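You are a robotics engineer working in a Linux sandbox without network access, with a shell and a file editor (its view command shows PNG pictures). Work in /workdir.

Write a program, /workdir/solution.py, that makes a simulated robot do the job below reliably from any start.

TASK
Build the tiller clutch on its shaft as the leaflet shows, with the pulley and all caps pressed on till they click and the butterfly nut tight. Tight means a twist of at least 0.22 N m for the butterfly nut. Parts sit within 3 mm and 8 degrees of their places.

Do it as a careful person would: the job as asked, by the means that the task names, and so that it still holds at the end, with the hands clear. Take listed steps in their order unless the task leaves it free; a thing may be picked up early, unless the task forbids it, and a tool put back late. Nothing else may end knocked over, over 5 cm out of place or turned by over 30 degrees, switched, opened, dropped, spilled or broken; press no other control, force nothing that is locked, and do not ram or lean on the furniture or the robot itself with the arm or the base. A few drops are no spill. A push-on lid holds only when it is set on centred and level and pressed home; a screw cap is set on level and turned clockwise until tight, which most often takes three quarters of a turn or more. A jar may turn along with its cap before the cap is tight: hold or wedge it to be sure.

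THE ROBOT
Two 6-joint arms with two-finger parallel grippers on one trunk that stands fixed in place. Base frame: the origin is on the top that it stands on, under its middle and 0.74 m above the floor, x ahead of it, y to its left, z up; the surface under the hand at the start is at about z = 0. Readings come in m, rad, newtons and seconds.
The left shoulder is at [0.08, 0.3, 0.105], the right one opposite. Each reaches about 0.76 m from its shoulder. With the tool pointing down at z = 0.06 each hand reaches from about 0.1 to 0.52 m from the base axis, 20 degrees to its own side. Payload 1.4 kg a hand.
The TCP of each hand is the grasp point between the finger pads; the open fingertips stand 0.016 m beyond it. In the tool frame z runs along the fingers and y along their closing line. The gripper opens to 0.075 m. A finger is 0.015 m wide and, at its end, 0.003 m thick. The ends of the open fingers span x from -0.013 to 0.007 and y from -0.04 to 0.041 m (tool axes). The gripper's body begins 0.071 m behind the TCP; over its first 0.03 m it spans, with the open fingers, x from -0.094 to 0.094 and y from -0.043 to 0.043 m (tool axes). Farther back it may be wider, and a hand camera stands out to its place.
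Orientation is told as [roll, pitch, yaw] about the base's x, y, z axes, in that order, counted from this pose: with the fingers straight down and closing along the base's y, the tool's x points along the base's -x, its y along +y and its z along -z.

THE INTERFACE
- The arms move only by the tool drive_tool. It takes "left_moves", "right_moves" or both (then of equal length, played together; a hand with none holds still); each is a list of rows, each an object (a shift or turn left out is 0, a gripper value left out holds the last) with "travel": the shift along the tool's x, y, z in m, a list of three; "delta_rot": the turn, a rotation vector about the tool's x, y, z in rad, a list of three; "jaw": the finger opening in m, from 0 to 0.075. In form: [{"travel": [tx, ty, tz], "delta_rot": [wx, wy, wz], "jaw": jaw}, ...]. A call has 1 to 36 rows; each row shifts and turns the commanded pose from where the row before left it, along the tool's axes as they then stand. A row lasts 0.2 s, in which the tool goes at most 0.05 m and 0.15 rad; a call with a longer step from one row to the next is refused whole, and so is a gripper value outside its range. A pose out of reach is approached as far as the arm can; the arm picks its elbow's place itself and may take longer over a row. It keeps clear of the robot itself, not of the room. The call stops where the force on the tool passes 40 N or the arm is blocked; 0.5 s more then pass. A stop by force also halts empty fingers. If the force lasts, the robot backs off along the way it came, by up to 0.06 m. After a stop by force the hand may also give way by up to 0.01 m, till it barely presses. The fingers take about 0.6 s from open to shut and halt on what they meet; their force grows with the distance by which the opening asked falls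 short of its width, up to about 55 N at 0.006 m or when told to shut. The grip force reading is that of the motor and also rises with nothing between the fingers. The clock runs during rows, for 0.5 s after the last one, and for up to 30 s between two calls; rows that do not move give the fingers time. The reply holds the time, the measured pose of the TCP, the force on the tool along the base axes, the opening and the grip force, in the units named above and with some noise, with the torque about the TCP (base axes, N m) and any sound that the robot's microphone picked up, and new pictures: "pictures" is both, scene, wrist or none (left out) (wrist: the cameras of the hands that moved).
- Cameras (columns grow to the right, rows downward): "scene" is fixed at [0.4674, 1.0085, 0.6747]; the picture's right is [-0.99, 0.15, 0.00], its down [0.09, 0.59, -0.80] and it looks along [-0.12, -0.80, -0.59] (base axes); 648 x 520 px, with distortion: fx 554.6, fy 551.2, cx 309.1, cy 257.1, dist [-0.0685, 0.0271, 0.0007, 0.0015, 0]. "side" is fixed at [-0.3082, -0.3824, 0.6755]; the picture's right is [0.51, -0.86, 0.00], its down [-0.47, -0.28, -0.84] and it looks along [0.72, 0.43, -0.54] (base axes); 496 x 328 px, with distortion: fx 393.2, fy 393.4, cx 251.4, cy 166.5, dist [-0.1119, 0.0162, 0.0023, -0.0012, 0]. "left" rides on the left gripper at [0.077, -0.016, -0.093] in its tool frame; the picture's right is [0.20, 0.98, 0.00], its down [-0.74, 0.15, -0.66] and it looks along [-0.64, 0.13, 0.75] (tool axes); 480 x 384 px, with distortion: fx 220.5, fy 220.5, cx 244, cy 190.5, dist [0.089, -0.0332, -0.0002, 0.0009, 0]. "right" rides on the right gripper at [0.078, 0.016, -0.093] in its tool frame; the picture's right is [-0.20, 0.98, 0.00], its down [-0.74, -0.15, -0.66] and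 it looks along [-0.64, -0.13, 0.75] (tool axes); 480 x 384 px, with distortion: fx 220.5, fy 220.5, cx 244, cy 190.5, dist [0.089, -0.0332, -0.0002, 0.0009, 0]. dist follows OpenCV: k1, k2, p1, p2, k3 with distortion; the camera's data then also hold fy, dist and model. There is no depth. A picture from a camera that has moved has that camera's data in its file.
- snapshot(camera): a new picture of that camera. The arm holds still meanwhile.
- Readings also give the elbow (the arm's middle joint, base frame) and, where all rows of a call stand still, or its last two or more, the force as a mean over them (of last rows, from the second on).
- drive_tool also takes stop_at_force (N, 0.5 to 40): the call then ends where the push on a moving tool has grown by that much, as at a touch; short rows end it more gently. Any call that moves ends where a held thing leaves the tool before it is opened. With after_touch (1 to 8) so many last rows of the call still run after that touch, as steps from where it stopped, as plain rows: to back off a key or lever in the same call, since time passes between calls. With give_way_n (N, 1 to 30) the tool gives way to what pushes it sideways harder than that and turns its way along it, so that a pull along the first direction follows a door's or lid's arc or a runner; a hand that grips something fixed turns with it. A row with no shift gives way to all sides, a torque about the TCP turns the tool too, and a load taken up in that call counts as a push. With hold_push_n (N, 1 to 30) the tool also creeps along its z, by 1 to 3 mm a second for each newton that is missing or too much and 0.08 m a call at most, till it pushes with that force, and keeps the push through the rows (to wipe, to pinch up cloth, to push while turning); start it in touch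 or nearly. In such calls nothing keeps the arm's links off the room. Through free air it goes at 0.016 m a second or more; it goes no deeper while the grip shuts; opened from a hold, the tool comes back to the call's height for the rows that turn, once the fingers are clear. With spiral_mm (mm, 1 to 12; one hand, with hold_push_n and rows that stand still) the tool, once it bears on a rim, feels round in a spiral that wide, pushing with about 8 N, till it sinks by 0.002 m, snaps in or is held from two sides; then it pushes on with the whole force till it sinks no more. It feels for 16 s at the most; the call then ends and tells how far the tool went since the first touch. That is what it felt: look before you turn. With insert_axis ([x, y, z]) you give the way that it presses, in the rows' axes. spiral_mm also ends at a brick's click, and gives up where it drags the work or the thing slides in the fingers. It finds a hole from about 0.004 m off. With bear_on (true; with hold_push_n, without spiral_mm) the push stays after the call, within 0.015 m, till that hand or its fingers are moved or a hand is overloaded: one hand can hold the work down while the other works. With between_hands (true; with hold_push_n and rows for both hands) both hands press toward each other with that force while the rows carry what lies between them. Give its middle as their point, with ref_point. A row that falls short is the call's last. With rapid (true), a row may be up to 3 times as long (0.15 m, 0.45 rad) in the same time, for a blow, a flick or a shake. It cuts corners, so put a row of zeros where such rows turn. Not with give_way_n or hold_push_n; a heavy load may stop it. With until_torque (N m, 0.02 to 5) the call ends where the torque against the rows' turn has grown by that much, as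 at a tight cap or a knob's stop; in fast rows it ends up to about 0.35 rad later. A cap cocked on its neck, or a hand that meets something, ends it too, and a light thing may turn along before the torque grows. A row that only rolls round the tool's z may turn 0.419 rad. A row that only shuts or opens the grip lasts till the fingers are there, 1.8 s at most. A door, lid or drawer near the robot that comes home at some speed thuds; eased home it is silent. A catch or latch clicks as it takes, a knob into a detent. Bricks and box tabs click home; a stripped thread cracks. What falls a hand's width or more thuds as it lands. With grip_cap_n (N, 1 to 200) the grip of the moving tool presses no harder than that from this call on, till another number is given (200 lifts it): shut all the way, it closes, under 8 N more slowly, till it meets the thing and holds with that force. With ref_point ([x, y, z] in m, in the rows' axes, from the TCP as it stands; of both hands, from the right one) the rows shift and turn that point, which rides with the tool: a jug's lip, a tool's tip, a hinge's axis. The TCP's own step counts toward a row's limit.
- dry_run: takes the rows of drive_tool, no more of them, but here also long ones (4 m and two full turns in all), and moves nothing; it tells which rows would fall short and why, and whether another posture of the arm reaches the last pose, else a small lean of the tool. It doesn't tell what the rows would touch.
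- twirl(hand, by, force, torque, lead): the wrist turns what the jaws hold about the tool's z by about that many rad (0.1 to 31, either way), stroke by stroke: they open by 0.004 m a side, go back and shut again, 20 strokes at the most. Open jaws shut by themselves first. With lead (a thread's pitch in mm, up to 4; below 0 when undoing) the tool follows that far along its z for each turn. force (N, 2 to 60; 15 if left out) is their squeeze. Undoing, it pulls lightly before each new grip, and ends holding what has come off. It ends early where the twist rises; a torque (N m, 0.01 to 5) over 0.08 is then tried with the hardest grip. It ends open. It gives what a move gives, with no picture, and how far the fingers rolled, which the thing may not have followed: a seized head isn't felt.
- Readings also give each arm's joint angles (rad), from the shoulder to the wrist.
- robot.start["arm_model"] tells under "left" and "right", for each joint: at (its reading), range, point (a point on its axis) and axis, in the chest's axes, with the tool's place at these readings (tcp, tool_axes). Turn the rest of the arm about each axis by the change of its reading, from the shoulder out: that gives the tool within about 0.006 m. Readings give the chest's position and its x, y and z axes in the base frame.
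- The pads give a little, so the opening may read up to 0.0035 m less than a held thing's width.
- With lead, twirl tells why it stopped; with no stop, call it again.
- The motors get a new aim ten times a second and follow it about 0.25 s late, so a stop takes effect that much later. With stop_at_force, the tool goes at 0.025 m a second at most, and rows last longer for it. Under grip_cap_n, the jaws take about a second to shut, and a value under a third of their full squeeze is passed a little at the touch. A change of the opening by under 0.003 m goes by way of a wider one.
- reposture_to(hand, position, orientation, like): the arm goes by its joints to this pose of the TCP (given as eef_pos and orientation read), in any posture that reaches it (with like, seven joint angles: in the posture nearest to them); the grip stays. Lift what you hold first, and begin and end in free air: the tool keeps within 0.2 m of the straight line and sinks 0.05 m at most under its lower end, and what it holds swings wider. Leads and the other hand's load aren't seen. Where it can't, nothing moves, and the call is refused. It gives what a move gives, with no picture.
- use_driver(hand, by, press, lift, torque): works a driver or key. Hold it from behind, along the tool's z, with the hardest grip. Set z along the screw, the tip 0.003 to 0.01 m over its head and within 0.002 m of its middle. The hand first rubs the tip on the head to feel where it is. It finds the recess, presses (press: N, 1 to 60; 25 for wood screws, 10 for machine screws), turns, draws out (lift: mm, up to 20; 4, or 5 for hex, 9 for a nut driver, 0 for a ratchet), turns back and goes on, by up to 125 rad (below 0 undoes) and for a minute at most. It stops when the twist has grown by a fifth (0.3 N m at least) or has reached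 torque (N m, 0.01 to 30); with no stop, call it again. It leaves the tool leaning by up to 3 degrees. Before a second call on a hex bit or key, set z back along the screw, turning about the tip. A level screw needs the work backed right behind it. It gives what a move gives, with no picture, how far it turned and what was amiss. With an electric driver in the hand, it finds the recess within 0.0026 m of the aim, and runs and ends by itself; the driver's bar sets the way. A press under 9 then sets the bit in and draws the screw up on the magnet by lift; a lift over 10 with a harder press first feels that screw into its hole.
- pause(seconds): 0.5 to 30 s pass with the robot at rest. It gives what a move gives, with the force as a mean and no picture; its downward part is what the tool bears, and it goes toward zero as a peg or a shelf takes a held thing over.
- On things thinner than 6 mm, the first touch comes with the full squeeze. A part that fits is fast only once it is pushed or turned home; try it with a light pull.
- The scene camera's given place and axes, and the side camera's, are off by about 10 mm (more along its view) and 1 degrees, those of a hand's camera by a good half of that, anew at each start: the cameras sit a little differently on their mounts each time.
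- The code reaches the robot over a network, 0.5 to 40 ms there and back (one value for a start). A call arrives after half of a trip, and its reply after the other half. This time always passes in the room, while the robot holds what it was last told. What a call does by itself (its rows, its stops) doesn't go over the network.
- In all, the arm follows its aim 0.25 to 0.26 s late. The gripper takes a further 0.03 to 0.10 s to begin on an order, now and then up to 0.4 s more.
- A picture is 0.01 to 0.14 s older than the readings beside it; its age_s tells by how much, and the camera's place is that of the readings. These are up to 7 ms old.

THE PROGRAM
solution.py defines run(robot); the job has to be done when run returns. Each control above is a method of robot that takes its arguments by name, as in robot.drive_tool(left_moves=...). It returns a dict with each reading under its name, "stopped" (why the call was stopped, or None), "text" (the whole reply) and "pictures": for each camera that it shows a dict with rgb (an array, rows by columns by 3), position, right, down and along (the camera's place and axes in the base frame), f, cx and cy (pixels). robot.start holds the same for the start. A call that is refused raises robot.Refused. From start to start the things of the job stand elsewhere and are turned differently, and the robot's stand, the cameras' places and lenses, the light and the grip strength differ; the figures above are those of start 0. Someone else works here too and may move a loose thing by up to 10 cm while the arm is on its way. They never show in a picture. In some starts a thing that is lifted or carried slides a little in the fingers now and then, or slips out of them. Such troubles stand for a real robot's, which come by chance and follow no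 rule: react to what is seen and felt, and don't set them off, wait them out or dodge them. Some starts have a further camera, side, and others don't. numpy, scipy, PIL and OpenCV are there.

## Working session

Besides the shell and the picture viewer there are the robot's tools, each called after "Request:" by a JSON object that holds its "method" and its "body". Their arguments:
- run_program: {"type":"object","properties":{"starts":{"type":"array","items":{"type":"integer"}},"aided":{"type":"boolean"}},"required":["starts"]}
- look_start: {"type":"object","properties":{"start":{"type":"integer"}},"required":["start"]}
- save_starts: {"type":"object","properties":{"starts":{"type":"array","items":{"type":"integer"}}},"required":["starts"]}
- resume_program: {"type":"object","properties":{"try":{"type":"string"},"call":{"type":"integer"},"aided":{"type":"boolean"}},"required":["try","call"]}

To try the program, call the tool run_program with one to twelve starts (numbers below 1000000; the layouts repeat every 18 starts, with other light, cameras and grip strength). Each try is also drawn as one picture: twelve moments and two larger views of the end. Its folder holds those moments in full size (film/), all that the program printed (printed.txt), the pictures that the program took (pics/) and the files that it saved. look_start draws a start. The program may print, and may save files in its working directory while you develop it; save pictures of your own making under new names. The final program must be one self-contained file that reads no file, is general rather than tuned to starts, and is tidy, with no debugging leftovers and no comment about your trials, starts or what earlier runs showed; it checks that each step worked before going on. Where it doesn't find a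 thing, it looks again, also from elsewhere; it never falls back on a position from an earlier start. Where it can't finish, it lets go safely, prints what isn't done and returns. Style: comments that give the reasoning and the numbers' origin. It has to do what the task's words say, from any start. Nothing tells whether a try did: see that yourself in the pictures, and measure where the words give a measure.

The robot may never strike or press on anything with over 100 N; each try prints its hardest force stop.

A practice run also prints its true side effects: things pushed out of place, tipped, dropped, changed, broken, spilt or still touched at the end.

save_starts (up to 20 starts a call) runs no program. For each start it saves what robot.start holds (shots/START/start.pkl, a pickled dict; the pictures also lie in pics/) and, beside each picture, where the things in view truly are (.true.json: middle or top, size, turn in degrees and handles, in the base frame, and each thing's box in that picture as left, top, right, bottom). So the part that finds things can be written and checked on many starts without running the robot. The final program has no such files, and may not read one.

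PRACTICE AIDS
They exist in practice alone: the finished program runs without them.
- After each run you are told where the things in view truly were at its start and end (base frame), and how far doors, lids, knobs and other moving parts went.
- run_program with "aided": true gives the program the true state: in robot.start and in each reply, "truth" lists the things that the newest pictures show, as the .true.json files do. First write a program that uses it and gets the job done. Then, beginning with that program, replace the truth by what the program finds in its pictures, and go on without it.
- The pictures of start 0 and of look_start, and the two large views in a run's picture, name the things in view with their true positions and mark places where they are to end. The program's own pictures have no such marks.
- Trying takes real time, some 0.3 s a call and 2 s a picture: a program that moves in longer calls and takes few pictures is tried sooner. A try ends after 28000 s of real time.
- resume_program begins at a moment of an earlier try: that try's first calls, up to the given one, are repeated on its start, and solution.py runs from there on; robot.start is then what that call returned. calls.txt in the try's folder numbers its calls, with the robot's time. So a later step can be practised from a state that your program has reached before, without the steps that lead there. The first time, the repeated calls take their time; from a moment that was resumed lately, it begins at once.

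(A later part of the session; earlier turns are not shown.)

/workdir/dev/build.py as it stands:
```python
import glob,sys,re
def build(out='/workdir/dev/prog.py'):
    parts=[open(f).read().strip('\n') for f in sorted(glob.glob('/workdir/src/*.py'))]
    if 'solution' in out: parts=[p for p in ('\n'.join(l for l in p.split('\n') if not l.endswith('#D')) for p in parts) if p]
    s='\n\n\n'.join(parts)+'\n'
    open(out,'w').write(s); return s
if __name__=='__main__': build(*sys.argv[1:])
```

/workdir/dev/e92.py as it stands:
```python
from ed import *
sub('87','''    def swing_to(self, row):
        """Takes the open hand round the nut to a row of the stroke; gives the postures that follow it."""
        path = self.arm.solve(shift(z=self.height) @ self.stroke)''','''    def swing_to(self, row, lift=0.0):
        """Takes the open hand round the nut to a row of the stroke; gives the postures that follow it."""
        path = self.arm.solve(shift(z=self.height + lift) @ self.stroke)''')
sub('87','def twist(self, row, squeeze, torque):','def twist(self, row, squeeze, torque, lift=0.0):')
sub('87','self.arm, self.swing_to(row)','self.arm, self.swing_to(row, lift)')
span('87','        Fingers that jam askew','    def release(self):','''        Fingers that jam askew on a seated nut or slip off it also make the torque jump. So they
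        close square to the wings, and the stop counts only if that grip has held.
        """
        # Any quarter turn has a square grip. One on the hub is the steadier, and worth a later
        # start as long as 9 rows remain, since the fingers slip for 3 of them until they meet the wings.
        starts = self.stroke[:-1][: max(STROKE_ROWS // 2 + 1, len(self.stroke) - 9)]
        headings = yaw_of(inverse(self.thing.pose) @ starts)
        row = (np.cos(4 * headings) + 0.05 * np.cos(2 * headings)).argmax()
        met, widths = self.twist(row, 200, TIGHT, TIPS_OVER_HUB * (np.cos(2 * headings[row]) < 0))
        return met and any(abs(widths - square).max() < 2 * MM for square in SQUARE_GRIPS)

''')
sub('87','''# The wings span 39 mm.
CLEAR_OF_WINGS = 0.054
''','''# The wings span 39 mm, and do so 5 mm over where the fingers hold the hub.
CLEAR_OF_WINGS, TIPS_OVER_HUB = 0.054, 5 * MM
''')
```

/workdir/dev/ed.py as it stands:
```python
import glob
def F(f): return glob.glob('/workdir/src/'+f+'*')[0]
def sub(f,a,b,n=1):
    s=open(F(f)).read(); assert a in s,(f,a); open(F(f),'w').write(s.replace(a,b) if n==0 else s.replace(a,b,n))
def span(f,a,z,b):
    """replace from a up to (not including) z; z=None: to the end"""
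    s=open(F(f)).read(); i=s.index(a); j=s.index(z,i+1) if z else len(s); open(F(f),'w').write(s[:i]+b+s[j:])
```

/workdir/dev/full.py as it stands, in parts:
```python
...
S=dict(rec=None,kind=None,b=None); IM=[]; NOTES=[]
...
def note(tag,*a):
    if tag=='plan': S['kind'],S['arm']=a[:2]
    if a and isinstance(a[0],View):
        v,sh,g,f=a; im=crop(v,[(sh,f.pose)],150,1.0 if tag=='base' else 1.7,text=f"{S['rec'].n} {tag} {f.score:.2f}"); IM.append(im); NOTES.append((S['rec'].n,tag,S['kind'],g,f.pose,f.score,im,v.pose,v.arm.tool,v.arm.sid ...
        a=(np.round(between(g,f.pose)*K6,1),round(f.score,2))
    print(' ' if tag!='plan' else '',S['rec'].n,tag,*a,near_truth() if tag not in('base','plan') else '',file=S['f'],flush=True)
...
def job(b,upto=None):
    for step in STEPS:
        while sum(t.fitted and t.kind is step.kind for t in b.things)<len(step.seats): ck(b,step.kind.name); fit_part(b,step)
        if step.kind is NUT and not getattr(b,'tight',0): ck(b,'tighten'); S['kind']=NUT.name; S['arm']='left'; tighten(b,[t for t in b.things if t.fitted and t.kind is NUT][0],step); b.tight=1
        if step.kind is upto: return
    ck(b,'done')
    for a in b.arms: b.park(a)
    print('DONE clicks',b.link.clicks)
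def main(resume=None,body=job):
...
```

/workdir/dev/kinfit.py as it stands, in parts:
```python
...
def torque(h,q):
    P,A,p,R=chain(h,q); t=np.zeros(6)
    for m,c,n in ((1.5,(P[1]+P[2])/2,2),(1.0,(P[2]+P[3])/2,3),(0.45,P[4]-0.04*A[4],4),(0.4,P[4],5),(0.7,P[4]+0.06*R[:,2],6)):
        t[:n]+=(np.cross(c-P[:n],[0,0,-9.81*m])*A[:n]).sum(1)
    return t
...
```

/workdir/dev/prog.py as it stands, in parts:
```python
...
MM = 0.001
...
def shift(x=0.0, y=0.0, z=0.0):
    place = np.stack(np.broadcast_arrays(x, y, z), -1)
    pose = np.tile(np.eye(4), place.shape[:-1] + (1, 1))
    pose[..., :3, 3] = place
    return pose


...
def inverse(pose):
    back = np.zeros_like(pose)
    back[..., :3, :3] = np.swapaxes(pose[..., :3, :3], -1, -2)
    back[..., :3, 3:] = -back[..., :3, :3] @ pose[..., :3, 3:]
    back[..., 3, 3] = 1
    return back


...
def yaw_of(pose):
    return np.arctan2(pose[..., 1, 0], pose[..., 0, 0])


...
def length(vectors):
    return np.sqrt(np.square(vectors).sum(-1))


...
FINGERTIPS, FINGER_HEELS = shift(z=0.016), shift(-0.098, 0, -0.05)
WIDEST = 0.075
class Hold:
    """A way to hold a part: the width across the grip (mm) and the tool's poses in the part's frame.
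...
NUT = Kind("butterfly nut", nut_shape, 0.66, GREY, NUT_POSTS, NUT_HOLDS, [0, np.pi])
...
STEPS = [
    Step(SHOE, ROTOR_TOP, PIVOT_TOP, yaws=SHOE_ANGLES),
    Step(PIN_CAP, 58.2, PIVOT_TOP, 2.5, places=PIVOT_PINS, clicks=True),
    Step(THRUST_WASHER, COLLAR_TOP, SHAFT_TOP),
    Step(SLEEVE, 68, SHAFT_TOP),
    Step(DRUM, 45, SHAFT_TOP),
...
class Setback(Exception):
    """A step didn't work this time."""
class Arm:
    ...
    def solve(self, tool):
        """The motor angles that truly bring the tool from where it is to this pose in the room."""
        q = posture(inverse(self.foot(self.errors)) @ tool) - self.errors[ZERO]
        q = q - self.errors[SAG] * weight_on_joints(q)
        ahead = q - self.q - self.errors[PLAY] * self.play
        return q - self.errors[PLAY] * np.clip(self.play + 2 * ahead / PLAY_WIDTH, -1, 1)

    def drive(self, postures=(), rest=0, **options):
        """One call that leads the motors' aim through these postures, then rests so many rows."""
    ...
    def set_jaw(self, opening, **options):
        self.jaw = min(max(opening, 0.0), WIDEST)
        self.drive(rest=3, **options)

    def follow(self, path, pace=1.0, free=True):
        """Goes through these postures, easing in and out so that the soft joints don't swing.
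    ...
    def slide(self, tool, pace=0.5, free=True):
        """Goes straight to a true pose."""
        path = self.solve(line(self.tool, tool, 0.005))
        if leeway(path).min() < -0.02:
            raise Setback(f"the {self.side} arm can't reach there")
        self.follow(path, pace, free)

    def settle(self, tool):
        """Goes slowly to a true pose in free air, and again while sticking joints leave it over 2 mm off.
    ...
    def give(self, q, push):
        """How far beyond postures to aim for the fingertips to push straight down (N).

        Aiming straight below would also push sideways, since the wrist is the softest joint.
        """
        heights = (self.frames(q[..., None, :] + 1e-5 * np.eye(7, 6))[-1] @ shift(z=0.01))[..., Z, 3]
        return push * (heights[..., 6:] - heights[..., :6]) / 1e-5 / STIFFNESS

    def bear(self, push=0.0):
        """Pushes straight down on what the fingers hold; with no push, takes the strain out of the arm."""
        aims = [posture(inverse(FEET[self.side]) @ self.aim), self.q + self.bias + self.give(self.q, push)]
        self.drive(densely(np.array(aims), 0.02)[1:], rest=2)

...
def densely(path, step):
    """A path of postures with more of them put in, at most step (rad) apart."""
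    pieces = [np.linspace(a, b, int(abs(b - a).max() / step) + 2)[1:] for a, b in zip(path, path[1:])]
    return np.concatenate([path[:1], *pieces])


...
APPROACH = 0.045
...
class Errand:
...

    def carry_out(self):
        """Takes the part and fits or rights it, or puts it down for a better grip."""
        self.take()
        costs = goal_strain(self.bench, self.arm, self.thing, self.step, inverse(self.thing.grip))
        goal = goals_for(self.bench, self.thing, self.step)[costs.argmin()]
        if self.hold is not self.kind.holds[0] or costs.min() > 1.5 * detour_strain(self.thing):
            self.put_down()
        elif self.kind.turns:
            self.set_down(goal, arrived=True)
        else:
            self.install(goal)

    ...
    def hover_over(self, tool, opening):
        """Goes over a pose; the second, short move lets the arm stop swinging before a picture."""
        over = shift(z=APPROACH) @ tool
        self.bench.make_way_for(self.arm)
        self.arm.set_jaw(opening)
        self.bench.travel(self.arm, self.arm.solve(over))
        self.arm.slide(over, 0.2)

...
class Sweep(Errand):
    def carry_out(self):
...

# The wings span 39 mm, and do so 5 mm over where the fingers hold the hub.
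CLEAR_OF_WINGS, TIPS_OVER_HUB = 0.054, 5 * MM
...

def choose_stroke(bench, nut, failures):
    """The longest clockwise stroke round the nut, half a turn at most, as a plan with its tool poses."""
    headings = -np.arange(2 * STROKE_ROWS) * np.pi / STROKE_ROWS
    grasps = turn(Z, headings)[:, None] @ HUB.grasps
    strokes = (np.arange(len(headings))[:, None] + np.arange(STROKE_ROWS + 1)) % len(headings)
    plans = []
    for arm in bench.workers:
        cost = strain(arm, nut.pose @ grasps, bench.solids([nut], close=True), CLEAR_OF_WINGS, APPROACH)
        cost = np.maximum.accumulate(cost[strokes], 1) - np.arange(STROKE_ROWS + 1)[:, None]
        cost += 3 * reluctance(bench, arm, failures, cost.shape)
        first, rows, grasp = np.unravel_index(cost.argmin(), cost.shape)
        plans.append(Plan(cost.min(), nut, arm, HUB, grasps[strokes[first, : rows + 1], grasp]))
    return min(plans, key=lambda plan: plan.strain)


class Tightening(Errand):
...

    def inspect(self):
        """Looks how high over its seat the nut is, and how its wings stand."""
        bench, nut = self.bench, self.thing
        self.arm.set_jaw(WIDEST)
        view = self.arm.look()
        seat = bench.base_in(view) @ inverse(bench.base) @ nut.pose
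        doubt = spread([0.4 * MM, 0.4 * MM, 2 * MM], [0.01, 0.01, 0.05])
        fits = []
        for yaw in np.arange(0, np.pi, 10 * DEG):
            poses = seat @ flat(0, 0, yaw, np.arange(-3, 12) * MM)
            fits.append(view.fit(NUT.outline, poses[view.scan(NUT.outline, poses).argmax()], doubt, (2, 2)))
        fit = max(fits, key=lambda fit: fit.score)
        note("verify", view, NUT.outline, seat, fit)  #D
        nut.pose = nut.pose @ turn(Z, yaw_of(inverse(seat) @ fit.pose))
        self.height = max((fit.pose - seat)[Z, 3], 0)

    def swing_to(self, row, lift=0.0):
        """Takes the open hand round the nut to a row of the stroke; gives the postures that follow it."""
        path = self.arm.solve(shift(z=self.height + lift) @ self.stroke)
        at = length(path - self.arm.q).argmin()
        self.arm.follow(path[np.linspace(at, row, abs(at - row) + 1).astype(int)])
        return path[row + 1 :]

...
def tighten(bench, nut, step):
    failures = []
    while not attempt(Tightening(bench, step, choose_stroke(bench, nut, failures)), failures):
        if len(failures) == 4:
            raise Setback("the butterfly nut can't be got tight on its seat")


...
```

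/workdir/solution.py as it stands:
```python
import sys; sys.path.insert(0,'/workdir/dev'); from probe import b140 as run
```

```bash
cd /workdir/dev; cat > e93.py <<'EOF'
from ed import *
span('87','# The wings span 39 mm','def choose_stroke','''# The wings span 39 mm.
CLEAR_OF_WINGS = 0.054
THREAD_PITCH = 1.5 * MM
# The nut runs with 0.04 N m. A torque stop may come 0.15 N m early, hence the margin over 0.22 N m;
# it is cut down step by step where the grip doesn't pass on so much.
SEATED, TIGHT = 0.15, (0.55, 0.55, 0.5, 0.5, 0.45, 0.4)
STROKE_ROWS = 25
HUB = Hold(18, 3)


''')
span('87','    def carry_out(self):','    def inspect(self):','''    def carry_out(self):
        """Runs the nut down with a light grip, and tightens it with a firm one."""
        self.hover_over(self.stroke[self.middle], WIDEST)
        self.inspect()
        self.run_down()
        if not any(self.wrench(torque) for torque in TIGHT):
            raise Setback("the fingers don't get the butterfly nut tight")

''')
span('87','    def swing_to(self',None,'''    def swing_to(self, row):
        """Takes the open hand round the nut to a row of the stroke."""
        path = self.arm.solve(shift(z=self.height) @ self.stroke)
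        at = length(path - self.arm.q).argmin()
        self.arm.follow(path[np.linspace(at, row, abs(at - row) + 1).astype(int)])

    def lower(self):
        self.arm.jaw = CLEAR_OF_WINGS
        self.arm.slide(shift(z=self.height) @ self.stroke[self.middle])

    def rise_and_check(self):
        self.swing_to(self.middle)
        self.arm.slide(shift(z=APPROACH) @ self.stroke[self.middle])
        self.inspect()
        if self.height > 3 * MM:
            raise Setback("the butterfly nut seems to be short of its seat")

    def twist(self, row, squeeze, torque):
        """Grips and turns from a row on. Gives whether that met the torque, and the grip's first and last width."""
        arm = self.arm
        path = arm.solve(shift(z=self.height) @ self.stroke[row + 1 :])
        arm.set_jaw(0, grip_cap_n=squeeze)
        first = arm.opening
        stopped = arm.drive(path + arm.bias + arm.give(path, 3), until_torque=torque)
        arm.bear()
        last = arm.opening
        note("stroke", len(self.stroke), row, torque, f"{first / MM:.1f}>{last / MM:.1f}", stopped[8:17])  #D
        arm.set_jaw(CLEAR_OF_WINGS)
        return "torque" in stopped, first, last

    def run_down(self):
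        """Turns the nut until it is seated. While it is loose, closing fingers square it up however it stands."""
        self.lower()
        for _ in range(40):
            self.swing_to(0)
            if self.twist(0, 20, SEATED)[0]:
                return self.rise_and_check()
            self.height = max(self.height - THREAD_PITCH * len(self.stroke) / STROKE_ROWS / 2, 0)
        raise Setback("the butterfly nut doesn't come down to its seat")

    def wrench(self, torque):
        """Whether a firm stroke met the torque with its grip intact; slipping fingers make the torque jump too.

        Fingers that close behind the wings would crank the nut back. So they close in line with
        the wings if those lie in the stroke's first quarter turn; if not, its start is ahead of them.
        """
        alignment = np.cos(2 * yaw_of(inverse(self.thing.pose) @ self.stroke[:-1][: STROKE_ROWS // 2]))
        row = alignment.argmax() if alignment.max() > np.cos(np.pi / STROKE_ROWS) else 0
        # A grip on the top washer would feel like a tight nut, so the fingertips keep 2 mm farther from it.
        self.height = 2 * MM
        self.lower()
        self.swing_to(row)
        self.arm.settle(shift(z=self.height) @ self.stroke[row])
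        clear = (self.arm.tool @ FINGERTIPS - self.thing.pose)[Z, 3] > 2 * MM
        note("tips", ((self.arm.tool @ FINGERTIPS - self.thing.pose)[:3, 3] / MM).round(1))  #D
        met, first, last = self.twist(row, 200, torque)
        self.rise_and_check()
        return met and clear and last > HUB.width - 3.5 * MM and abs(last - first) < 3 * MM

    def back_off(self):
        self.arm.bear()
        self.arm.set_jaw(CLEAR_OF_WINGS)
        super().back_off()
''')
EOF
python3 e93.py; python3 build.py; cat > probe.py <<'EOF'
from full import *
import full
def nut_truth():
    return [t for t in S['rec'].log[-1]['truth'] if 'nut' in t['name']][0]
def probe(b,limit=.95,far=7):
    nut=[t for t in b.things if t.fitted and t.kind is NUT][0]; e=Tightening(b,STEPS[7],choose_stroke(b,nut,[])); a=e.arm
    S['kind']=NUT.name; S['arm']=a.side
    e.hover_over(e.stroke[e.middle],WIDEST); e.inspect(); e.height=.003; e.lower()
    al=np.cos(2*yaw_of(inverse(nut.pose)@e.stroke[:12])); row=al.argmax()+2 if al.max()>.99 else 0
    e.swing_to(row); a.settle(shift(z=e.height)@e.stroke[row]); path=a.solve(shift(z=e.height)@e.stroke[row+1:])
    y0=nut_truth()['yaw']; a.set_jaw(0,grip_cap_n=200); out=[]
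    def turned(): return -((nut_truth()['yaw']-y0+180)%360-180)
    w,t0,z0=a.opening,turned(),a.torque[2]; P=densely(np.r_[[a.q],path],.07); top=0
    for k,q in enumerate(P):
        a.drive([q+a.bias],rest=2); top=max(top,a.torque[2])
        if not out or turned()!=out[-1][0]: out.append((turned(),a.torque[2]))
        if a.torque[2]>limit or abs(turned())>far: break
    w2=a.opening; a.bear(); a.set_jaw(CLEAR_OF_WINGS); e.swing_to(row); fr=[]
    for q in P[1:6]: a.drive([q+a.bias],rest=2); fr.append(a.torque[2])
    print(f'PROBE grip {w*1000:.0f}>{w2*1000:.0f} closing {t0:.0f}:{z0:.2f};',' '.join(f'{t:.0f}:{z:.2f}' for t,z in out[1:]),f'; top {top:.2f}, friction {np.mean(fr[2:]):.2f}')
    e.rise_and_check()
def again(b):
    S['kind']=NUT.name; S['arm']='left'; tighten(b,[t for t in b.things if t.fitted and t.kind is NUT][0],STEPS[7]); probe(b)
def whole(b):
    job(b,NUT)
    try: probe(b)
    except Exception as x: print('probe failed',repr(x)[:100])
run140=full.main(('054_start140',418),again)
runall=full.main(None,whole)
EOF
echo "import sys; sys.path.insert(0,'/workdir/dev'); from probe import run140 as run" > ../solution.py; python3 -c "import probe"
```

```text
(no output)
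```

Request:
{"method": "resume_program", "body": {"try": "054_start140", "call": 418, "aided": true}}

```text
start 140: the program ran to its end; ended at 900 s after 68 calls; force stops 0; side effects: none; picture: runs/064_start140/film.png
truly, at the start (base frame, m): clutch shoe middle [0.144, -0.162, 0.007], turned -103.0 degrees; clutch shoe middle [0.26, -0.089, 0.007], turned 140.0 degrees; clutch shoe middle [0.092, -0.058, 0.007], turned -59.0 degrees; thrust washer middle [0.327, 0.008, 0.023], turned -58.0 degrees; bearing sleeve middle [0.443, -0.512, 0.014], turned 131.0 degrees; clutch drum middle [0.508, -0.187, 0.025], turned -32.0 degrees; top washer middle [0.356, -0.04, 0.023], turned -58.0 degrees; pin cap middle [0.033, 0.06, 0.005], turned 126.0 degrees; pin cap middle [0.449, -0.034, 0.005], turned -132.0 degrees; pin cap middle [0.427, -0.059, 0.005], turned -50.0 degrees; belt pulley middle [0.241, -0.312, 0.009], turned -104.0 degrees; butterfly nut middle [0.539, -0.377, 0.011], turned -129.0 degrees; thread cap middle [0.599, -0.391, 0.007], turned 48.0 degrees; washer peg board middle [0.342, -0.016, 0.014], turned -58.0 degrees; clutch leaflet middle [0.646, -0.047, 0.133], turned -44.0 degrees
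truly, at the end (base frame, m): clutch drum middle [0.356, -0.208, 0.071], turned -21.0 degrees; top washer middle [0.356, -0.208, 0.098], turned -98.0 degrees; belt pulley middle [0.356, -0.208, 0.081], turned -59.0 degrees; butterfly nut middle [0.357, -0.209, 0.11], turned 87.0 degrees; thread cap middle [0.599, -0.391, 0.007], turned 48.0 degrees; washer peg board middle [0.341, -0.016, 0.014], turned -58.0 degrees; clutch leaflet middle [0.646, -0.047, 0.133], turned -44.0 degrees
PROBE grip 16>17 closing -0:-0.06; 1:0.42 2:0.34 4:0.43 5:0.42 6:0.44 7:0.47 10:0.63 ; top 0.63, friction 0.03
```

```bash
cd /workdir; grep -av " base " $(ls -d runs/*_start140 | tail -1)/trace.txt | cut -c1-120
```

```text
  423 verify [  0.7   0.6  -0.4   0.6   1.  171.7] 0.43 T[ 357 -209  110] y-139 t0
  428 stroke 22 0 0.15 17.1>17.1 in row 11 T[ 357 -209  110] y-169 t0
  433 verify [ -0.1   0.    1.3  -0.4   0.3 158.2] 0.37 T[ 357 -209  110] y-169 t0
  436 tips [2.9 0.5 7.5] T[ 357 -209  110] y-169 t0
  439 stroke 22 10 0.55 16.5>16.5  T[ 357 -209  110] y115 t0
  444 verify [ 0.4  0.8 -0.5  0.  -0.2 97.1] 0.4 T[ 357 -209  110] y115 t0
  448 tips [0.6 1.7 7.5] T[ 357 -209  110] y115 t0
  451 stroke 22 0 0.55 16.5>16.8 in row 5  T[ 357 -209  110] y97 t0
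  456 verify [  0.8  -0.4   1.1   0.7  -0.2 151.8] 0.4 T[ 357 -209  110] y97 t0
  461 verify [-0.9 -0.3 -0.5  0.2 -0.6  9. ] 0.43 T[ 357 -209  110] y97 t0
  486 verify [ -0.2   0.2   1.2  -0.7   0.4 161.6] 0.36 T[ 357 -209  110] y87 t0
```

```bash
cd /workdir; echo "import sys; sys.path.insert(0,'/workdir/dev'); from probe import runall as run" > solution.py
```

```text
(no output)
```

Request:
{"method": "run_program", "body": {"starts": [160,161,162,163,164,165,168,172,173,174,175,177], "aided": true}}

```text
start 160: the program ran to its end; ended at 863 s after 457 calls; force stops 0; side effects: none; picture: runs/065_start160/film.png
truly, at the start (base frame, m): clutch shoe middle [0.23, 0.133, 0.007], turned 92.0 degrees; clutch shoe middle [0.129, 0.145, 0.007], turned -39.0 degrees; clutch shoe middle [0.129, 0.026, 0.007], turned -97.0 degrees; thrust washer middle [0.275, 0.002, 0.023], turned -47.0 degrees; bearing sleeve middle [0.41, -0.047, 0.014], turned 39.0 degrees; clutch drum middle [0.62, -0.389, 0.025], turned -59.0 degrees; top washer middle [0.313, -0.039, 0.023], turned -47.0 degrees; pin cap middle [0.215, -0.25, 0.005], turned -99.0 degrees; pin cap middle [0.14, -0.18, 0.005], turned 54.0 degrees; pin cap middle [0.385, 0.089, 0.005], turned 50.0 degrees; belt pulley middle [0.555, -0.134, 0.009], turned -179.0 degrees; butterfly nut middle [0.532, -0.324, 0.011], turned -16.0 degrees; thread cap middle [0.455, -0.281, 0.007], turned -130.0 degrees; washer peg board middle [0.294, -0.018, 0.014], turned -47.0 degrees; clutch leaflet middle [0.571, 0.094, 0.133], turned -43.0 degrees
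truly, at the end (base frame, m): clutch shoe middle [0.42, -0.163, 0.052], turned 22.0 degrees; clutch shoe middle [0.37, -0.154, 0.052], turned 140.0 degrees; clutch shoe middle [0.388, -0.202, 0.052], turned -100.0 degrees; thrust washer middle [0.393, -0.173, 0.067], turned -128.0 degrees; bearing sleeve middle [0.393, -0.173, 0.083], turned 17.0 degrees; clutch drum middle [0.392, -0.173, 0.071], turned -45.0 degrees; top washer middle [0.393, -0.173, 0.098], turned -73.0 degrees; belt pulley middle [0.392, -0.173, 0.081], turned -154.0 degrees; butterfly nut middle [0.392, -0.173, 0.11], turned -122.0 degrees; thread cap middle [0.455, -0.281, 0.007], turned -130.0 degrees; washer peg board middle [0.293, -0.02, 0.014], turned -46.0 degrees; clutch leaflet middle [0.571, 0.094, 0.133], turned -43.0 degrees
87 shoe is no longer there.
PROBE grip 16>17 closing -0:0.01; 1:0.27 2:0.31 3:0.33 5:0.39 6:0.52 10:0.53 ; top 0.53, friction 0.03

start 161: the program ran to its end; ended at 893 s after 473 calls; force stops 0; side effects: none; picture: runs/065_start161/film.png
truly, at the start (base frame, m): clutch shoe middle [0.436, 0.183, 0.007], turned 2.0 degrees; clutch shoe middle [0.455, -0.056, 0.007], turned 90.0 degrees; clutch shoe middle [0.408, -0.143, 0.007], turned -149.0 degrees; thrust washer middle [0.252, 0.147, 0.023], turned 36.0 degrees; bearing sleeve middle [0.238, 0.026, 0.014], turned 91.0 degrees; clutch drum middle [0.539, 0.111, 0.025], turned 25.0 degrees; top washer middle [0.298, 0.181, 0.023], turned 36.0 degrees; pin cap middle [0.175, -0.014, 0.005], turned -52.0 degrees; pin cap middle [0.17, 0.296, 0.005], turned 83.0 degrees; pin cap middle [0.206, -0.174, 0.005], turned 132.0 degrees; belt pulley middle [0.679, 0.112, 0.009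], turned 79.0 degrees; butterfly nut middle [0.582, -0.127, 0.011], turned 168.0 degrees; thread cap middle [0.645, -0.147, 0.007], turned 162.0 degrees; clutch leaflet middle [0.423, 0.368, 0.133], turned 0.0 degrees; washer peg board middle [0.275, 0.164, 0.014], turned 36.0 degrees
truly, at the end (base frame, m): clutch shoe middle [0.417, 0.031, 0.052], turned -55.0 degrees; clutch shoe middle [0.412, 0.082, 0.052], turned 66.0 degrees; clutch shoe middle [0.37, 0.052, 0.052], turned -175.0 degrees; thrust washer middle [0.4, 0.055, 0.067], turned 39.0 degrees; bearing sleeve middle [0.4, 0.055, 0.083], turned 94.0 degrees; clutch drum middle [0.399, 0.055, 0.071], turned 9.0 degrees; top washer middle [0.4, 0.054, 0.098], turned 12.0 degrees; pin cap middle [0.4, 0.022, 0.063], turned -53.0 degrees; pin cap middle [0.371, 0.072, 0.063], turned -128.0 degrees; pin cap middle [0.429, 0.072, 0.063], turned -147.0 degrees; belt pulley middle [0.399, 0.055, 0.081], turned 56.0 degrees; butterfly nut middle [0.4, 0.055, 0.11], turned 53.0 degrees; thread cap middle [0.645, -0.147, 0.007], turned 162.0 degrees; washer peg board middle [0.275, 0.164, 0.014], turned 36.0 degrees; clutch leaflet middle [0.423, 0.368, 0.133], turned 0.0 degrees
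PROBE grip 17>17 closing 1:0.23; 3:0.43 5:0.48 7:0.51 9:0.56 ; top 0.56, friction 0.02

start 162: the program ran to its end; ended at 830 s after 458 calls; force stops 0; side effects: none; picture: runs/065_start162/film.png
truly, at the start (base frame, m): clutch shoe middle [0.228, 0.119, 0.007], turned 10.0 degrees; clutch shoe middle [0.301, 0.343, 0.007], turned 174.0 degrees; clutch shoe middle [0.548, 0.53, 0.007], turned 116.0 degrees; thrust washer middle [0.64, 0.325, 0.023], turned -156.0 degrees; bearing sleeve middle [0.486, 0.332, 0.014], turned -54.0 degrees; clutch drum middle [0.288, 0.031, 0.025], turned 44.0 degrees; top washer middle [0.589, 0.302, 0.023], turned -156.0 degrees; pin cap middle [0.476, 0.106, 0.005], turned -154.0 degrees; pin cap middle [0.516, 0.22, 0.005], turned 112.0 degrees; belt pulley middle [0.359, -0.108, 0.009], turned -26.0 degrees; butterfly nut middle [0.261, 0.202, 0.011], turned -66.0 degrees; thread cap middle [0.17, -0.077, 0.007], turned 132.0 degrees; washer peg board middle [0.614, 0.313, 0.014], turned -156.0 degrees; clutch leaflet middle [0.667, 0.038, 0.133], turned -125.0 degrees
truly, at the end (base frame, m): clutch shoe middle [0.411, 0.196, 0.052], turned 50.0 degrees; clutch shoe middle [0.363, 0.178, 0.052], turned 170.0 degrees; clutch shoe middle [0.403, 0.146, 0.052], turned -69.0 degrees; thrust washer middle [0.393, 0.173, 0.067], turned 154.0 degrees; bearing sleeve middle [0.392, 0.173, 0.083], turned -64.0 degrees; clutch drum middle [0.392, 0.173, 0.071], turned 67.0 degrees; top washer middle [0.392, 0.174, 0.098], turned 162.0 degrees; belt pulley middle [0.392, 0.173, 0.081], turned 9.0 degrees; butterfly nut middle [0.392, 0.173, 0.11], turned -55.0 degrees; thread cap middle [0.17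, -0.077, 0.007], turned 132.0 degrees; washer peg board middle [0.613, 0.313, 0.014], turned -156.0 degrees; clutch leaflet middle [0.667, 0.038, 0.133], turned -125.0 degrees
21 Leaving out a look, as the right arm finds no clear way.
21 Leaving out a look, as the right arm finds no clear way.
21 Leaving out a look, as the right arm finds no clear way.
21 Leaving out a look, as the right arm finds no clear way.
21 Leaving out a look, as the right arm finds no clear way.
21 Leaving out a look, as the right arm finds no clear way.
21 Leaving out a look, as the right arm finds no clear way.
21 Leaving out a look, as the right arm finds no clear way.
PROBE grip 38>38 closing -0:0.07; 1:0.34 4:0.47 7:0.57 10:0.61 ; top 0.61, friction 0.03

start 163: the program ran to its end; ended at 1202 s after 626 calls; force stops 0; side effects: none; picture: runs/065_start163/film.png
truly, at the start (base frame, m): clutch shoe middle [0.375, 0.142, 0.007], turned -49.0 degrees; clutch shoe middle [0.138, -0.01, 0.007], turned 151.0 degrees; clutch shoe middle [0.089, -0.118, 0.007], turned 13.0 degrees; thrust washer middle [0.147, 0.075, 0.023], turned 0.0 degrees; bearing sleeve middle [0.742, 0.019, 0.014], turned 156.0 degrees; clutch drum middle [0.572, -0.158, 0.025], turned 153.0 degrees; top washer middle [0.203, 0.076, 0.023], turned 0.0 degrees; pin cap middle [0.521, 0.125, 0.005], turned -118.0 degrees; pin cap middle [0.079, 0.1, 0.005], turned -161.0 degrees; pin cap middle [0.226, 0.02, 0.005], turned -106.0 degrees; belt pulley middle [0.455, -0.099, 0.009], turned 109.0 degrees; butterfly nut middle [0.333, -0.113, 0.011], turned -77.0 degrees; thread cap middle [0.635, 0.156, 0.007], turned 98.0 degrees; clutch leaflet middle [0.387, 0.332, 0.133], turned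 -6.0 degrees; washer peg board middle [0.175, 0.076, 0.014], turned 0.0 degrees
truly, at the end (base frame, m): clutch shoe middle [0.37, 0.002, 0.052], turned -175.0 degrees; clutch shoe middle [0.412, 0.032, 0.052], turned 65.0 degrees; thrust washer middle [0.4, 0.005, 0.067], turned -58.0 degrees; bearing sleeve middle [0.4, 0.005, 0.083], turned 132.0 degrees; clutch drum middle [0.4, 0.005, 0.071], turned 177.0 degrees; top washer middle [0.401, 0.006, 0.098], turned -56.0 degrees; belt pulley middle [0.4, 0.005, 0.081], turned 52.0 degrees; butterfly nut middle [0.4, 0.005, 0.11], turned 120.0 degrees; thread cap middle [0.635, 0.156, 0.007], turned 98.0 degrees; washer peg board middle [0.174, 0.076, 0.014], turned 1.0 degrees; clutch leaflet middle [0.387, 0.332, 0.133], turned -6.0 degrees
139 shoe doesn't go on.
140 Recovering by other means, as the left arm can't reach there.
199 shoe has slid in the fingers.
338 left arm didn't get through (stopped in row 21 (left hand): the arm was blocked; the comma
400 drum doesn't show where it was.
522 butterfly nut seems to be short of its seat.
PROBE grip 16>17 closing -0:0.11; 2:0.28 3:0.27 4:0.30 5:0.28 7:0.31 9:0.31 ; top 0.31, friction 0.00

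start 164: the program ran to its end; ended at 824 s after 442 calls; force stops 0; side effects: none; picture: runs/065_start164/film.png
truly, at the start (base frame, m): clutch shoe middle [0.231, -0.186, 0.007], turned -136.0 degrees; clutch shoe middle [0.095, -0.044, 0.007], turned 162.0 degrees; clutch shoe middle [0.269, -0.006, 0.007], turned 125.0 degrees; thrust washer middle [0.328, 0.064, 0.023], turned -52.0 degrees; bearing sleeve middle [0.416, -0.021, 0.014], turned 75.0 degrees; clutch drum middle [0.59, -0.27, 0.025], turned 120.0 degrees; top washer middle [0.363, 0.02, 0.023], turned -52.0 degrees; pin cap middle [0.356, -0.284, 0.005], turned 175.0 degrees; pin cap middle [0.515, -0.201, 0.005], turned -161.0 degrees; pin cap middle [0.228, -0.06, 0.005], turned -6.0 degrees; belt pulley middle [0.469, -0.361, 0.009], turned 134.0 degrees; butterfly nut middle [0.334, -0.061, 0.011], turned 19.0 degrees; thread cap middle [0.658, -0.391, 0.007], turned 101.0 degrees; washer peg board middle [0.345, 0.042, 0.014], turned -52.0 degrees; clutch leaflet middle [0.586, 0.035, 0.133], turned -49.0 degrees
truly, at the end (base frame, m): clutch shoe middle [0.387, -0.202, 0.052], turned -100.0 degrees; clutch shoe middle [0.37, -0.155, 0.052], turned 140.0 degrees; clutch shoe middle [0.42, -0.163, 0.052], turned 20.0 degrees; clutch drum middle [0.392, -0.173, 0.071], turned 142.0 degrees; top washer middle [0.392, -0.174, 0.098], turned -87.0 degrees; pin cap middle [0.384, -0.141, 0.063], turned -120.0 degrees; pin cap middle [0.424, -0.182, 0.063], turned -64.0 degrees; belt pulley middle [0.392, -0.173, 0.081], turned 164.0 degrees; butterfly nut middle [0.392, -0.173, 0.11], turned -31.0 degrees; thread cap middle [0.658, -0.391, 0.007], turned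 101.0 degrees; washer peg board middle [0.344, 0.041, 0.014], turned -52.0 degrees; clutch leaflet middle [0.586, 0.035, 0.133], turned -49.0 degrees
PROBE grip 36>36 closing -0:0.20; 3:0.47 5:0.46 7:0.56 9:0.64 ; top 0.64, friction 0.02

start 165: the program ran to its end; ended at 873 s after 461 calls; force stops 0; side effects: none; picture: runs/065_start165/film.png
truly, at the start (base frame, m): clutch shoe middle [0.101, -0.014, 0.007], turned -163.0 degrees; clutch shoe middle [0.405, 0.096, 0.007], turned -41.0 degrees; clutch shoe middle [0.517, -0.245, 0.007], turned 20.0 degrees; thrust washer middle [0.463, 0.01, 0.023], turned -87.0 degrees; bearing sleeve middle [0.167, -0.031, 0.014], turned -104.0 degrees; clutch drum middle [0.325, -0.364, 0.025], turned 142.0 degrees; top washer middle [0.466, -0.046, 0.023], turned -87.0 degrees; pin cap middle [0.209, 0.03, 0.005], turned -73.0 degrees; pin cap middle [0.442, -0.112, 0.005], turned 177.0 degrees; pin cap middle [0.343, -0.037, 0.005], turned 31.0 degrees; belt pulley middle [0.337, -0.59, 0.009], turned 49.0 degrees; butterfly nut middle [0.169, -0.354, 0.011], turned 168.0 degrees; thread cap middle [0.302, -0.483, 0.007], turned 125.0 degrees; washer peg board middle [0.464, -0.018, 0.014], turned -87.0 degrees; clutch leaflet middle [0.676, -0.132, 0.133], turned -88.0 degrees
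truly, at the end (base frame, m): clutch shoe middle [0.331, -0.217, 0.052], turned -145.0 degrees; clutch shoe middle [0.352, -0.171, 0.052], turned 95.0 degrees; clutch shoe middle [0.382, -0.212, 0.052], turned -24.0 degrees; thrust washer middle [0.355, -0.2, 0.067], turned -65.0 degrees; bearing sleeve middle [0.355, -0.2, 0.083], turned -160.0 degrees; clutch drum middle [0.355, -0.199, 0.071], turned 165.0 degrees; top washer middle [0.355, -0.199, 0.098], turned -102.0 degrees; pin cap middle [0.371, -0.171, 0.063], turned -99.0 degrees; pin cap middle [0.322, -0.2, 0.063], turned 160.0 degrees; pin cap middle [0.371, -0.229, 0.063], turned -29.0 degrees; belt pulley middle [0.355, -0.199, 0.081], turned 114.0 degrees; butterfly nut middle [0.355, -0.2, 0.11], turned -25.0 degrees; thread cap middle [0.302, -0.483, 0.007], turned 125.0 degrees; washer peg board middle [0.463, -0.019, 0.014], turned -87.0 degrees; clutch leaflet middle [0.676, -0.132, 0.133], turned -88.0 degrees
90 shoe is no longer there.
PROBE grip 23>23 closing 4:0.22; 5:0.33 7:0.52 9:0.59 ; top 0.59, friction 0.00

start 168: the program ran to its end; ended at 841 s after 435 calls; force stops 0; side effects: none; picture: runs/065_start168/film.png
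truly, at the start (base frame, m): clutch shoe middle [0.4, -0.097, 0.007], turned 90.0 degrees; clutch shoe middle [0.436, 0.342, 0.007], turned 26.0 degrees; clutch shoe middle [0.225, 0.24, 0.007], turned -42.0 degrees; thrust washer middle [0.442, 0.255, 0.023], turned -93.0 degrees; bearing sleeve middle [0.085, -0.096, 0.014], turned 52.0 degrees; clutch drum middle [0.14, 0.098, 0.025], turned 76.0 degrees; top washer middle [0.439, 0.199, 0.023], turned -93.0 degrees; pin cap middle [0.374, 0.132, 0.005], turned -10.0 degrees; pin cap middle [0.335, 0.172, 0.005], turned 174.0 degrees; pin cap middle [0.195, 0.393, 0.005], turned 120.0 degrees; belt pulley middle [0.242, -0.101, 0.009], turned 86.0 degrees; butterfly nut middle [0.325, -0.152, 0.011], turned -45.0 degrees; thread cap middle [0.347, -0.303, 0.007], turned -48.0 degrees; washer peg board middle [0.44, 0.227, 0.014], turned -93.0 degrees; clutch leaflet middle [0.596, 0.104, 0.133], turned -88.0 degrees
truly, at the end (base frame, m): clutch shoe middle [0.302, 0.079, 0.052], turned 94.0 degrees; clutch shoe middle [0.331, 0.038, 0.052], turned -25.0 degrees; clutch shoe middle [0.281, 0.033, 0.052], turned -145.0 degrees; thrust washer middle [0.305, 0.05, 0.067], turned -155.0 degrees; bearing sleeve middle [0.305, 0.05, 0.083], turned 79.0 degrees; clutch drum middle [0.304, 0.05, 0.071], turned 99.0 degrees; top washer middle [0.305, 0.05, 0.098], turned -145.0 degrees; pin cap middle [0.321, 0.021, 0.063], turned 154.0 degrees; pin cap middle [0.321, 0.079, 0.063], turned 71.0 degrees; belt pulley middle [0.304, 0.05, 0.081], turned 98.0 degrees; butterfly nut middle [0.305, 0.05, 0.11], turned -162.0 degrees; thread cap middle [0.347, -0.303, 0.007], turned -48.0 degrees; washer peg board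 middle [0.439, 0.227, 0.014], turned -93.0 degrees; clutch leaflet middle [0.596, 0.104, 0.133], turned -88.0 degrees
PROBE grip 16>17 closing -0:-0.04; 1:0.30 2:0.36 3:0.34 4:0.36 5:0.49 8:0.54 ; top 0.54, friction -0.01

start 172: the program ran to its end; ended at 856 s after 460 calls; force stops 0; side effects: none; picture: runs/065_start172/film.png
truly, at the start (base frame, m): clutch shoe middle [0.225, 0.02, 0.007], turned -59.0 degrees; clutch shoe middle [0.545, 0.079, 0.007], turned 150.0 degrees; clutch shoe middle [0.475, -0.134, 0.007], turned 13.0 degrees; thrust washer middle [0.448, 0.007, 0.023], turned -93.0 degrees; bearing sleeve middle [0.164, -0.256, 0.014], turned 19.0 degrees; clutch drum middle [0.338, -0.374, 0.025], turned 65.0 degrees; top washer middle [0.445, -0.049, 0.023], turned -93.0 degrees; pin cap middle [0.353, -0.089, 0.005], turned -59.0 degrees; pin cap middle [0.535, -0.155, 0.005], turned 80.0 degrees; pin cap middle [0.502, -0.042, 0.005], turned -17.0 degrees; belt pulley middle [0.19, -0.414, 0.009], turned 74.0 degrees; butterfly nut middle [0.492, -0.307, 0.011], turned 156.0 degrees; thread cap middle [0.289, -0.599, 0.007], turned -83.0 degrees; clutch leaflet middle [0.668, -0.197, 0.133], turned -92.0 degrees; washer peg board middle [0.446, -0.021, 0.014], turned -93.0 degrees
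truly, at the end (base frame, m): clutch shoe middle [0.331, -0.217, 0.052], turned -145.0 degrees; clutch shoe middle [0.352, -0.171, 0.052], turned 96.0 degrees; clutch shoe middle [0.382, -0.212, 0.052], turned -25.0 degrees; thrust washer middle [0.355, -0.2, 0.067], turned -139.0 degrees; clutch drum middle [0.355, -0.2, 0.071], turned 88.0 degrees; top washer middle [0.356, -0.2, 0.098], turned 88.0 degrees; pin cap middle [0.371, -0.171, 0.063], turned -62.0 degrees; pin cap middle [0.371, -0.229, 0.063], turned 78.0 degrees; pin cap middle [0.322, -0.2, 0.063], turned -14.0 degrees; belt pulley middle [0.355, -0.2, 0.081], turned 165.0 degrees; butterfly nut middle [0.355, -0.2, 0.11], turned 60.0 degrees; thread cap middle [0.289, -0.599, 0.007], turned -83.0 degrees; washer peg board middle [0.446, -0.021, 0.014], turned -94.0 degrees; clutch leaflet middle [0.668, -0.197, 0.133], turned -92.0 degrees
156 pin cap is no longer there.
PROBE grip 16>16 closing -0:-0.03; 1:0.26 3:0.44 4:0.44 6:0.51 8:0.51 ; top 0.51, friction 0.02

start 173: the program ran to its end; ended at 840 s after 446 calls; force stops 0; side effects: none; picture: runs/065_start173/film.png
truly, at the start (base frame, m): clutch shoe middle [0.196, 0.214, 0.007], turned -21.0 degrees; clutch shoe middle [0.432, 0.045, 0.007], turned 177.0 degrees; clutch shoe middle [0.232, 0.436, 0.007], turned -96.0 degrees; thrust washer middle [0.398, 0.227, 0.023], turned -104.0 degrees; bearing sleeve middle [0.422, -0.181, 0.014], turned 136.0 degrees; clutch drum middle [0.309, -0.168, 0.025], turned -88.0 degrees; top washer middle [0.385, 0.173, 0.023], turned -104.0 degrees; pin cap middle [0.251, 0.325, 0.005], turned 177.0 degrees; pin cap middle [0.332, 0.314, 0.005], turned 143.0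 degrees; pin cap middle [0.181, 0.136, 0.005], turned 150.0 degrees; belt pulley middle [0.424, -0.274, 0.009], turned -19.0 degrees; butterfly nut middle [0.211, -0.202, 0.011], turned 60.0 degrees; thread cap middle [0.219, -0.065, 0.007], turned 87.0 degrees; washer peg board middle [0.391, 0.2, 0.014], turned -104.0 degrees; clutch leaflet middle [0.594, 0.173, 0.133], turned -94.0 degrees
truly, at the end (base frame, m): clutch shoe middle [0.281, 0.033, 0.052], turned -145.0 degrees; clutch shoe middle [0.302, 0.08, 0.052], turned 95.0 degrees; thrust washer middle [0.305, 0.05, 0.067], turned -151.0 degrees; bearing sleeve middle [0.305, 0.05, 0.083], turned 166.0 degrees; clutch drum middle [0.305, 0.05, 0.071], turned -58.0 degrees; top washer middle [0.305, 0.05, 0.098], turned -111.0 degrees; pin cap middle [0.272, 0.05, 0.063], turned 20.0 degrees; pin cap middle [0.321, 0.021, 0.063], turned 100.0 degrees; belt pulley middle [0.305, 0.05, 0.081], turned 39.0 degrees; butterfly nut middle [0.305, 0.05, 0.11], turned 0.0 degrees; thread cap middle [0.219, -0.065, 0.007], turned 87.0 degrees; washer peg board middle [0.39, 0.201, 0.014], turned -104.0 degrees; clutch leaflet middle [0.594, 0.173, 0.133], turned -94.0 degrees
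PROBE grip 16>17 closing -0:-0.02; 2:0.66 5:0.76 8:0.84 ; top 0.84, friction 0.03

start 174: the program ran to its end; ended at 959 s after 507 calls; force stops 0; side effects: none; picture: runs/065_start174/film.png
truly, at the start (base frame, m): clutch shoe middle [0.428, -0.103, 0.007], turned 24.0 degrees; clutch shoe middle [0.274, -0.03, 0.007], turned -119.0 degrees; clutch shoe middle [0.078, 0.09, 0.007], turned 76.0 degrees; thrust washer middle [0.234, 0.184, 0.023], turned 12.0 degrees; bearing sleeve middle [0.475, 0.139, 0.014], turned -176.0 degrees; clutch drum middle [0.567, 0.158, 0.025], turned 107.0 degrees; top washer middle [0.289, 0.196, 0.023], turned 12.0 degrees; pin cap middle [0.462, 0.198, 0.005], turned -16.0 degrees; pin cap middle [0.341, -0.057, 0.005], turned 52.0 degrees; pin cap middle [0.016, -0.078, 0.005], turned -130.0 degrees; belt pulley middle [0.683, 0.231, 0.009], turned -111.0 degrees; butterfly nut middle [0.497, -0.067, 0.011], turned 121.0 degrees; thread cap middle [0.741, 0.003, 0.007], turned -30.0 degrees; clutch leaflet middle [0.378, 0.375, 0.133], turned -2.0 degrees; washer peg board middle [0.262, 0.19, 0.014], turned 12.0 degrees
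truly, at the end (base frame, m): clutch shoe middle [0.412, 0.082, 0.052], turned 64.0 degrees; clutch shoe middle [0.417, 0.031, 0.052], turned -54.0 degrees; clutch shoe middle [0.37, 0.052, 0.052], turned -176.0 degrees; thrust washer middle [0.4, 0.055, 0.067], turned -35.0 degrees; bearing sleeve middle [0.4, 0.055, 0.083], turned 88.0 degrees; clutch drum middle [0.4, 0.055, 0.071], turned 86.0 degrees; top washer middle [0.401, 0.055, 0.098], turned 26.0 degrees; belt pulley middle [0.4, 0.055, 0.081], turned -135.0 degrees; butterfly nut middle [0.4, 0.055, 0.11], turned 25.0 degrees; thread cap middle [0.741, 0.003, 0.007], turned -30.0 degrees; washer peg board middle [0.261, 0.19, 0.014], turned 12.0 degrees; clutch leaflet middle [0.378, 0.375, 0.133], turned -2.0 degrees
PROBE grip 16>17 closing -0:0.00; 1:0.41 2:0.39 5:0.57 7:0.67 10:0.67 ; top 0.67, friction 0.02

start 175: the program ran to its end; ended at 894 s after 461 calls; force stops 0; side effects: none; picture: runs/065_start175/film.png
truly, at the start (base frame, m): clutch shoe middle [0.21, 0.163, 0.007], turned 176.0 degrees; clutch shoe middle [0.26, 0.31, 0.007], turned -154.0 degrees; clutch shoe middle [0.255, 0.509, 0.007], turned -75.0 degrees; thrust washer middle [0.466, 0.291, 0.023], turned -64.0 degrees; bearing sleeve middle [0.552, -0.075, 0.014], turned 18.0 degrees; clutch drum middle [0.148, 0.047, 0.025], turned 122.0 degrees; top washer middle [0.49, 0.241, 0.023], turned -64.0 degrees; pin cap middle [0.549, 0.461, 0.005], turned 150.0 degrees; pin cap middle [0.439, 0.044, 0.005], turned 47.0 degrees; pin cap middle [0.372, 0.552, 0.005], turned 108.0 degrees; belt pulley middle [0.293, -0.013, 0.009], turned 66.0 degrees; butterfly nut middle [0.478, 0.094,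 0.011], turned 99.0 degrees; thread cap middle [0.294, -0.151, 0.007], turned -9.0 degrees
truly, at the end (base frame, m): clutch shoe middle [0.352, 0.23, 0.052], turned 95.0 degrees; clutch shoe middle [0.382, 0.188, 0.052], turned -25.0 degrees; clutch shoe middle [0.331, 0.183, 0.052], turned -144.0 degrees; thrust washer middle [0.355, 0.2, 0.067], turned -45.0 degrees; bearing sleeve middle [0.355, 0.2, 0.083], turned 165.0 degrees; clutch drum middle [0.355, 0.201, 0.071], turned 170.0 degrees; top washer middle [0.355, 0.2, 0.098], turned -72.0 degrees; pin cap middle [0.322, 0.2, 0.063], turned 133.0 degrees; pin cap middle [0.371, 0.171, 0.063], turned 44.0 degrees; belt pulley middle [0.355, 0.201, 0.081], turned 108.0 degrees; butterfly nut middle [0.355, 0.2, 0.11], turned 121.0 degrees; washer peg board middle [0.478, 0.266, 0.014], turned -65.0 degrees; clutch leaflet middle [0.655, 0.181, 0.133], turned -90.0 degrees
PROBE grip 24>24 closing 3:0.31; 4:0.55 6:0.76 9:0.94 ; top 0.94, friction 0.01

start 177: the program ran to its end; ended at 931 s after 473 calls; force stops 0; side effects: none; picture: runs/065_start177/film.png
truly, at the start (base frame, m): clutch shoe middle [0.377, -0.121, 0.007], turned 27.0 degrees; clutch shoe middle [0.217, -0.094, 0.007], turned -74.0 degrees; clutch shoe middle [0.221, 0.025, 0.007], turned -114.0 degrees; thrust washer middle [0.292, 0.144, 0.023], turned 4.0 degrees; bearing sleeve middle [0.291, 0.05, 0.014], turned -96.0 degrees; clutch drum middle [0.613, 0.109, 0.025], turned -36.0 degrees; top washer middle [0.348, 0.148, 0.023], turned 4.0 degrees; pin cap middle [0.442, 0.122, 0.005], turned -109.0 degrees; pin cap middle [0.133, -0.027, 0.005], turned 155.0 degrees; pin cap middle [0.512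, 0.162, 0.005], turned -69.0 degrees; belt pulley middle [0.697, -0.191, 0.009], turned 75.0 degrees; butterfly nut middle [0.451, -0.16, 0.011], turned 4.0 degrees; thread cap middle [0.78, -0.044, 0.007], turned -103.0 degrees; washer peg board middle [0.32, 0.146, 0.014], turned 4.0 degrees; clutch leaflet middle [0.544, 0.318, 0.133], turned 1.0 degrees
truly, at the end (base frame, m): clutch shoe middle [0.462, 0.032, 0.052], turned 65.0 degrees; clutch shoe middle [0.467, -0.018, 0.052], turned -55.0 degrees; clutch shoe middle [0.421, 0.002, 0.052], turned -174.0 degrees; thrust washer middle [0.45, 0.005, 0.067], turned -8.0 degrees; bearing sleeve middle [0.45, 0.005, 0.083], turned -89.0 degrees; clutch drum middle [0.449, 0.005, 0.071], turned -49.0 degrees; top washer middle [0.45, 0.005, 0.098], turned 39.0 degrees; pin cap middle [0.421, 0.022, 0.063], turned -155.0 degrees; belt pulley middle [0.449, 0.005, 0.081], turned 133.0 degrees; butterfly nut middle [0.45, 0.005, 0.11], turned -16.0 degrees; thread cap middle [0.78, -0.044, 0.007], turned -103.0 degrees; washer peg board middle [0.32, 0.146, 0.014], turned 4.0 degrees; clutch leaflet middle [0.544, 0.318, 0.133], turned 1.0 degrees
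PROBE grip 16>17 closing -0:0.05; 1:0.38 2:0.47 4:0.51 7:0.64 10:0.64 ; top 0.64, friction 0.03
```

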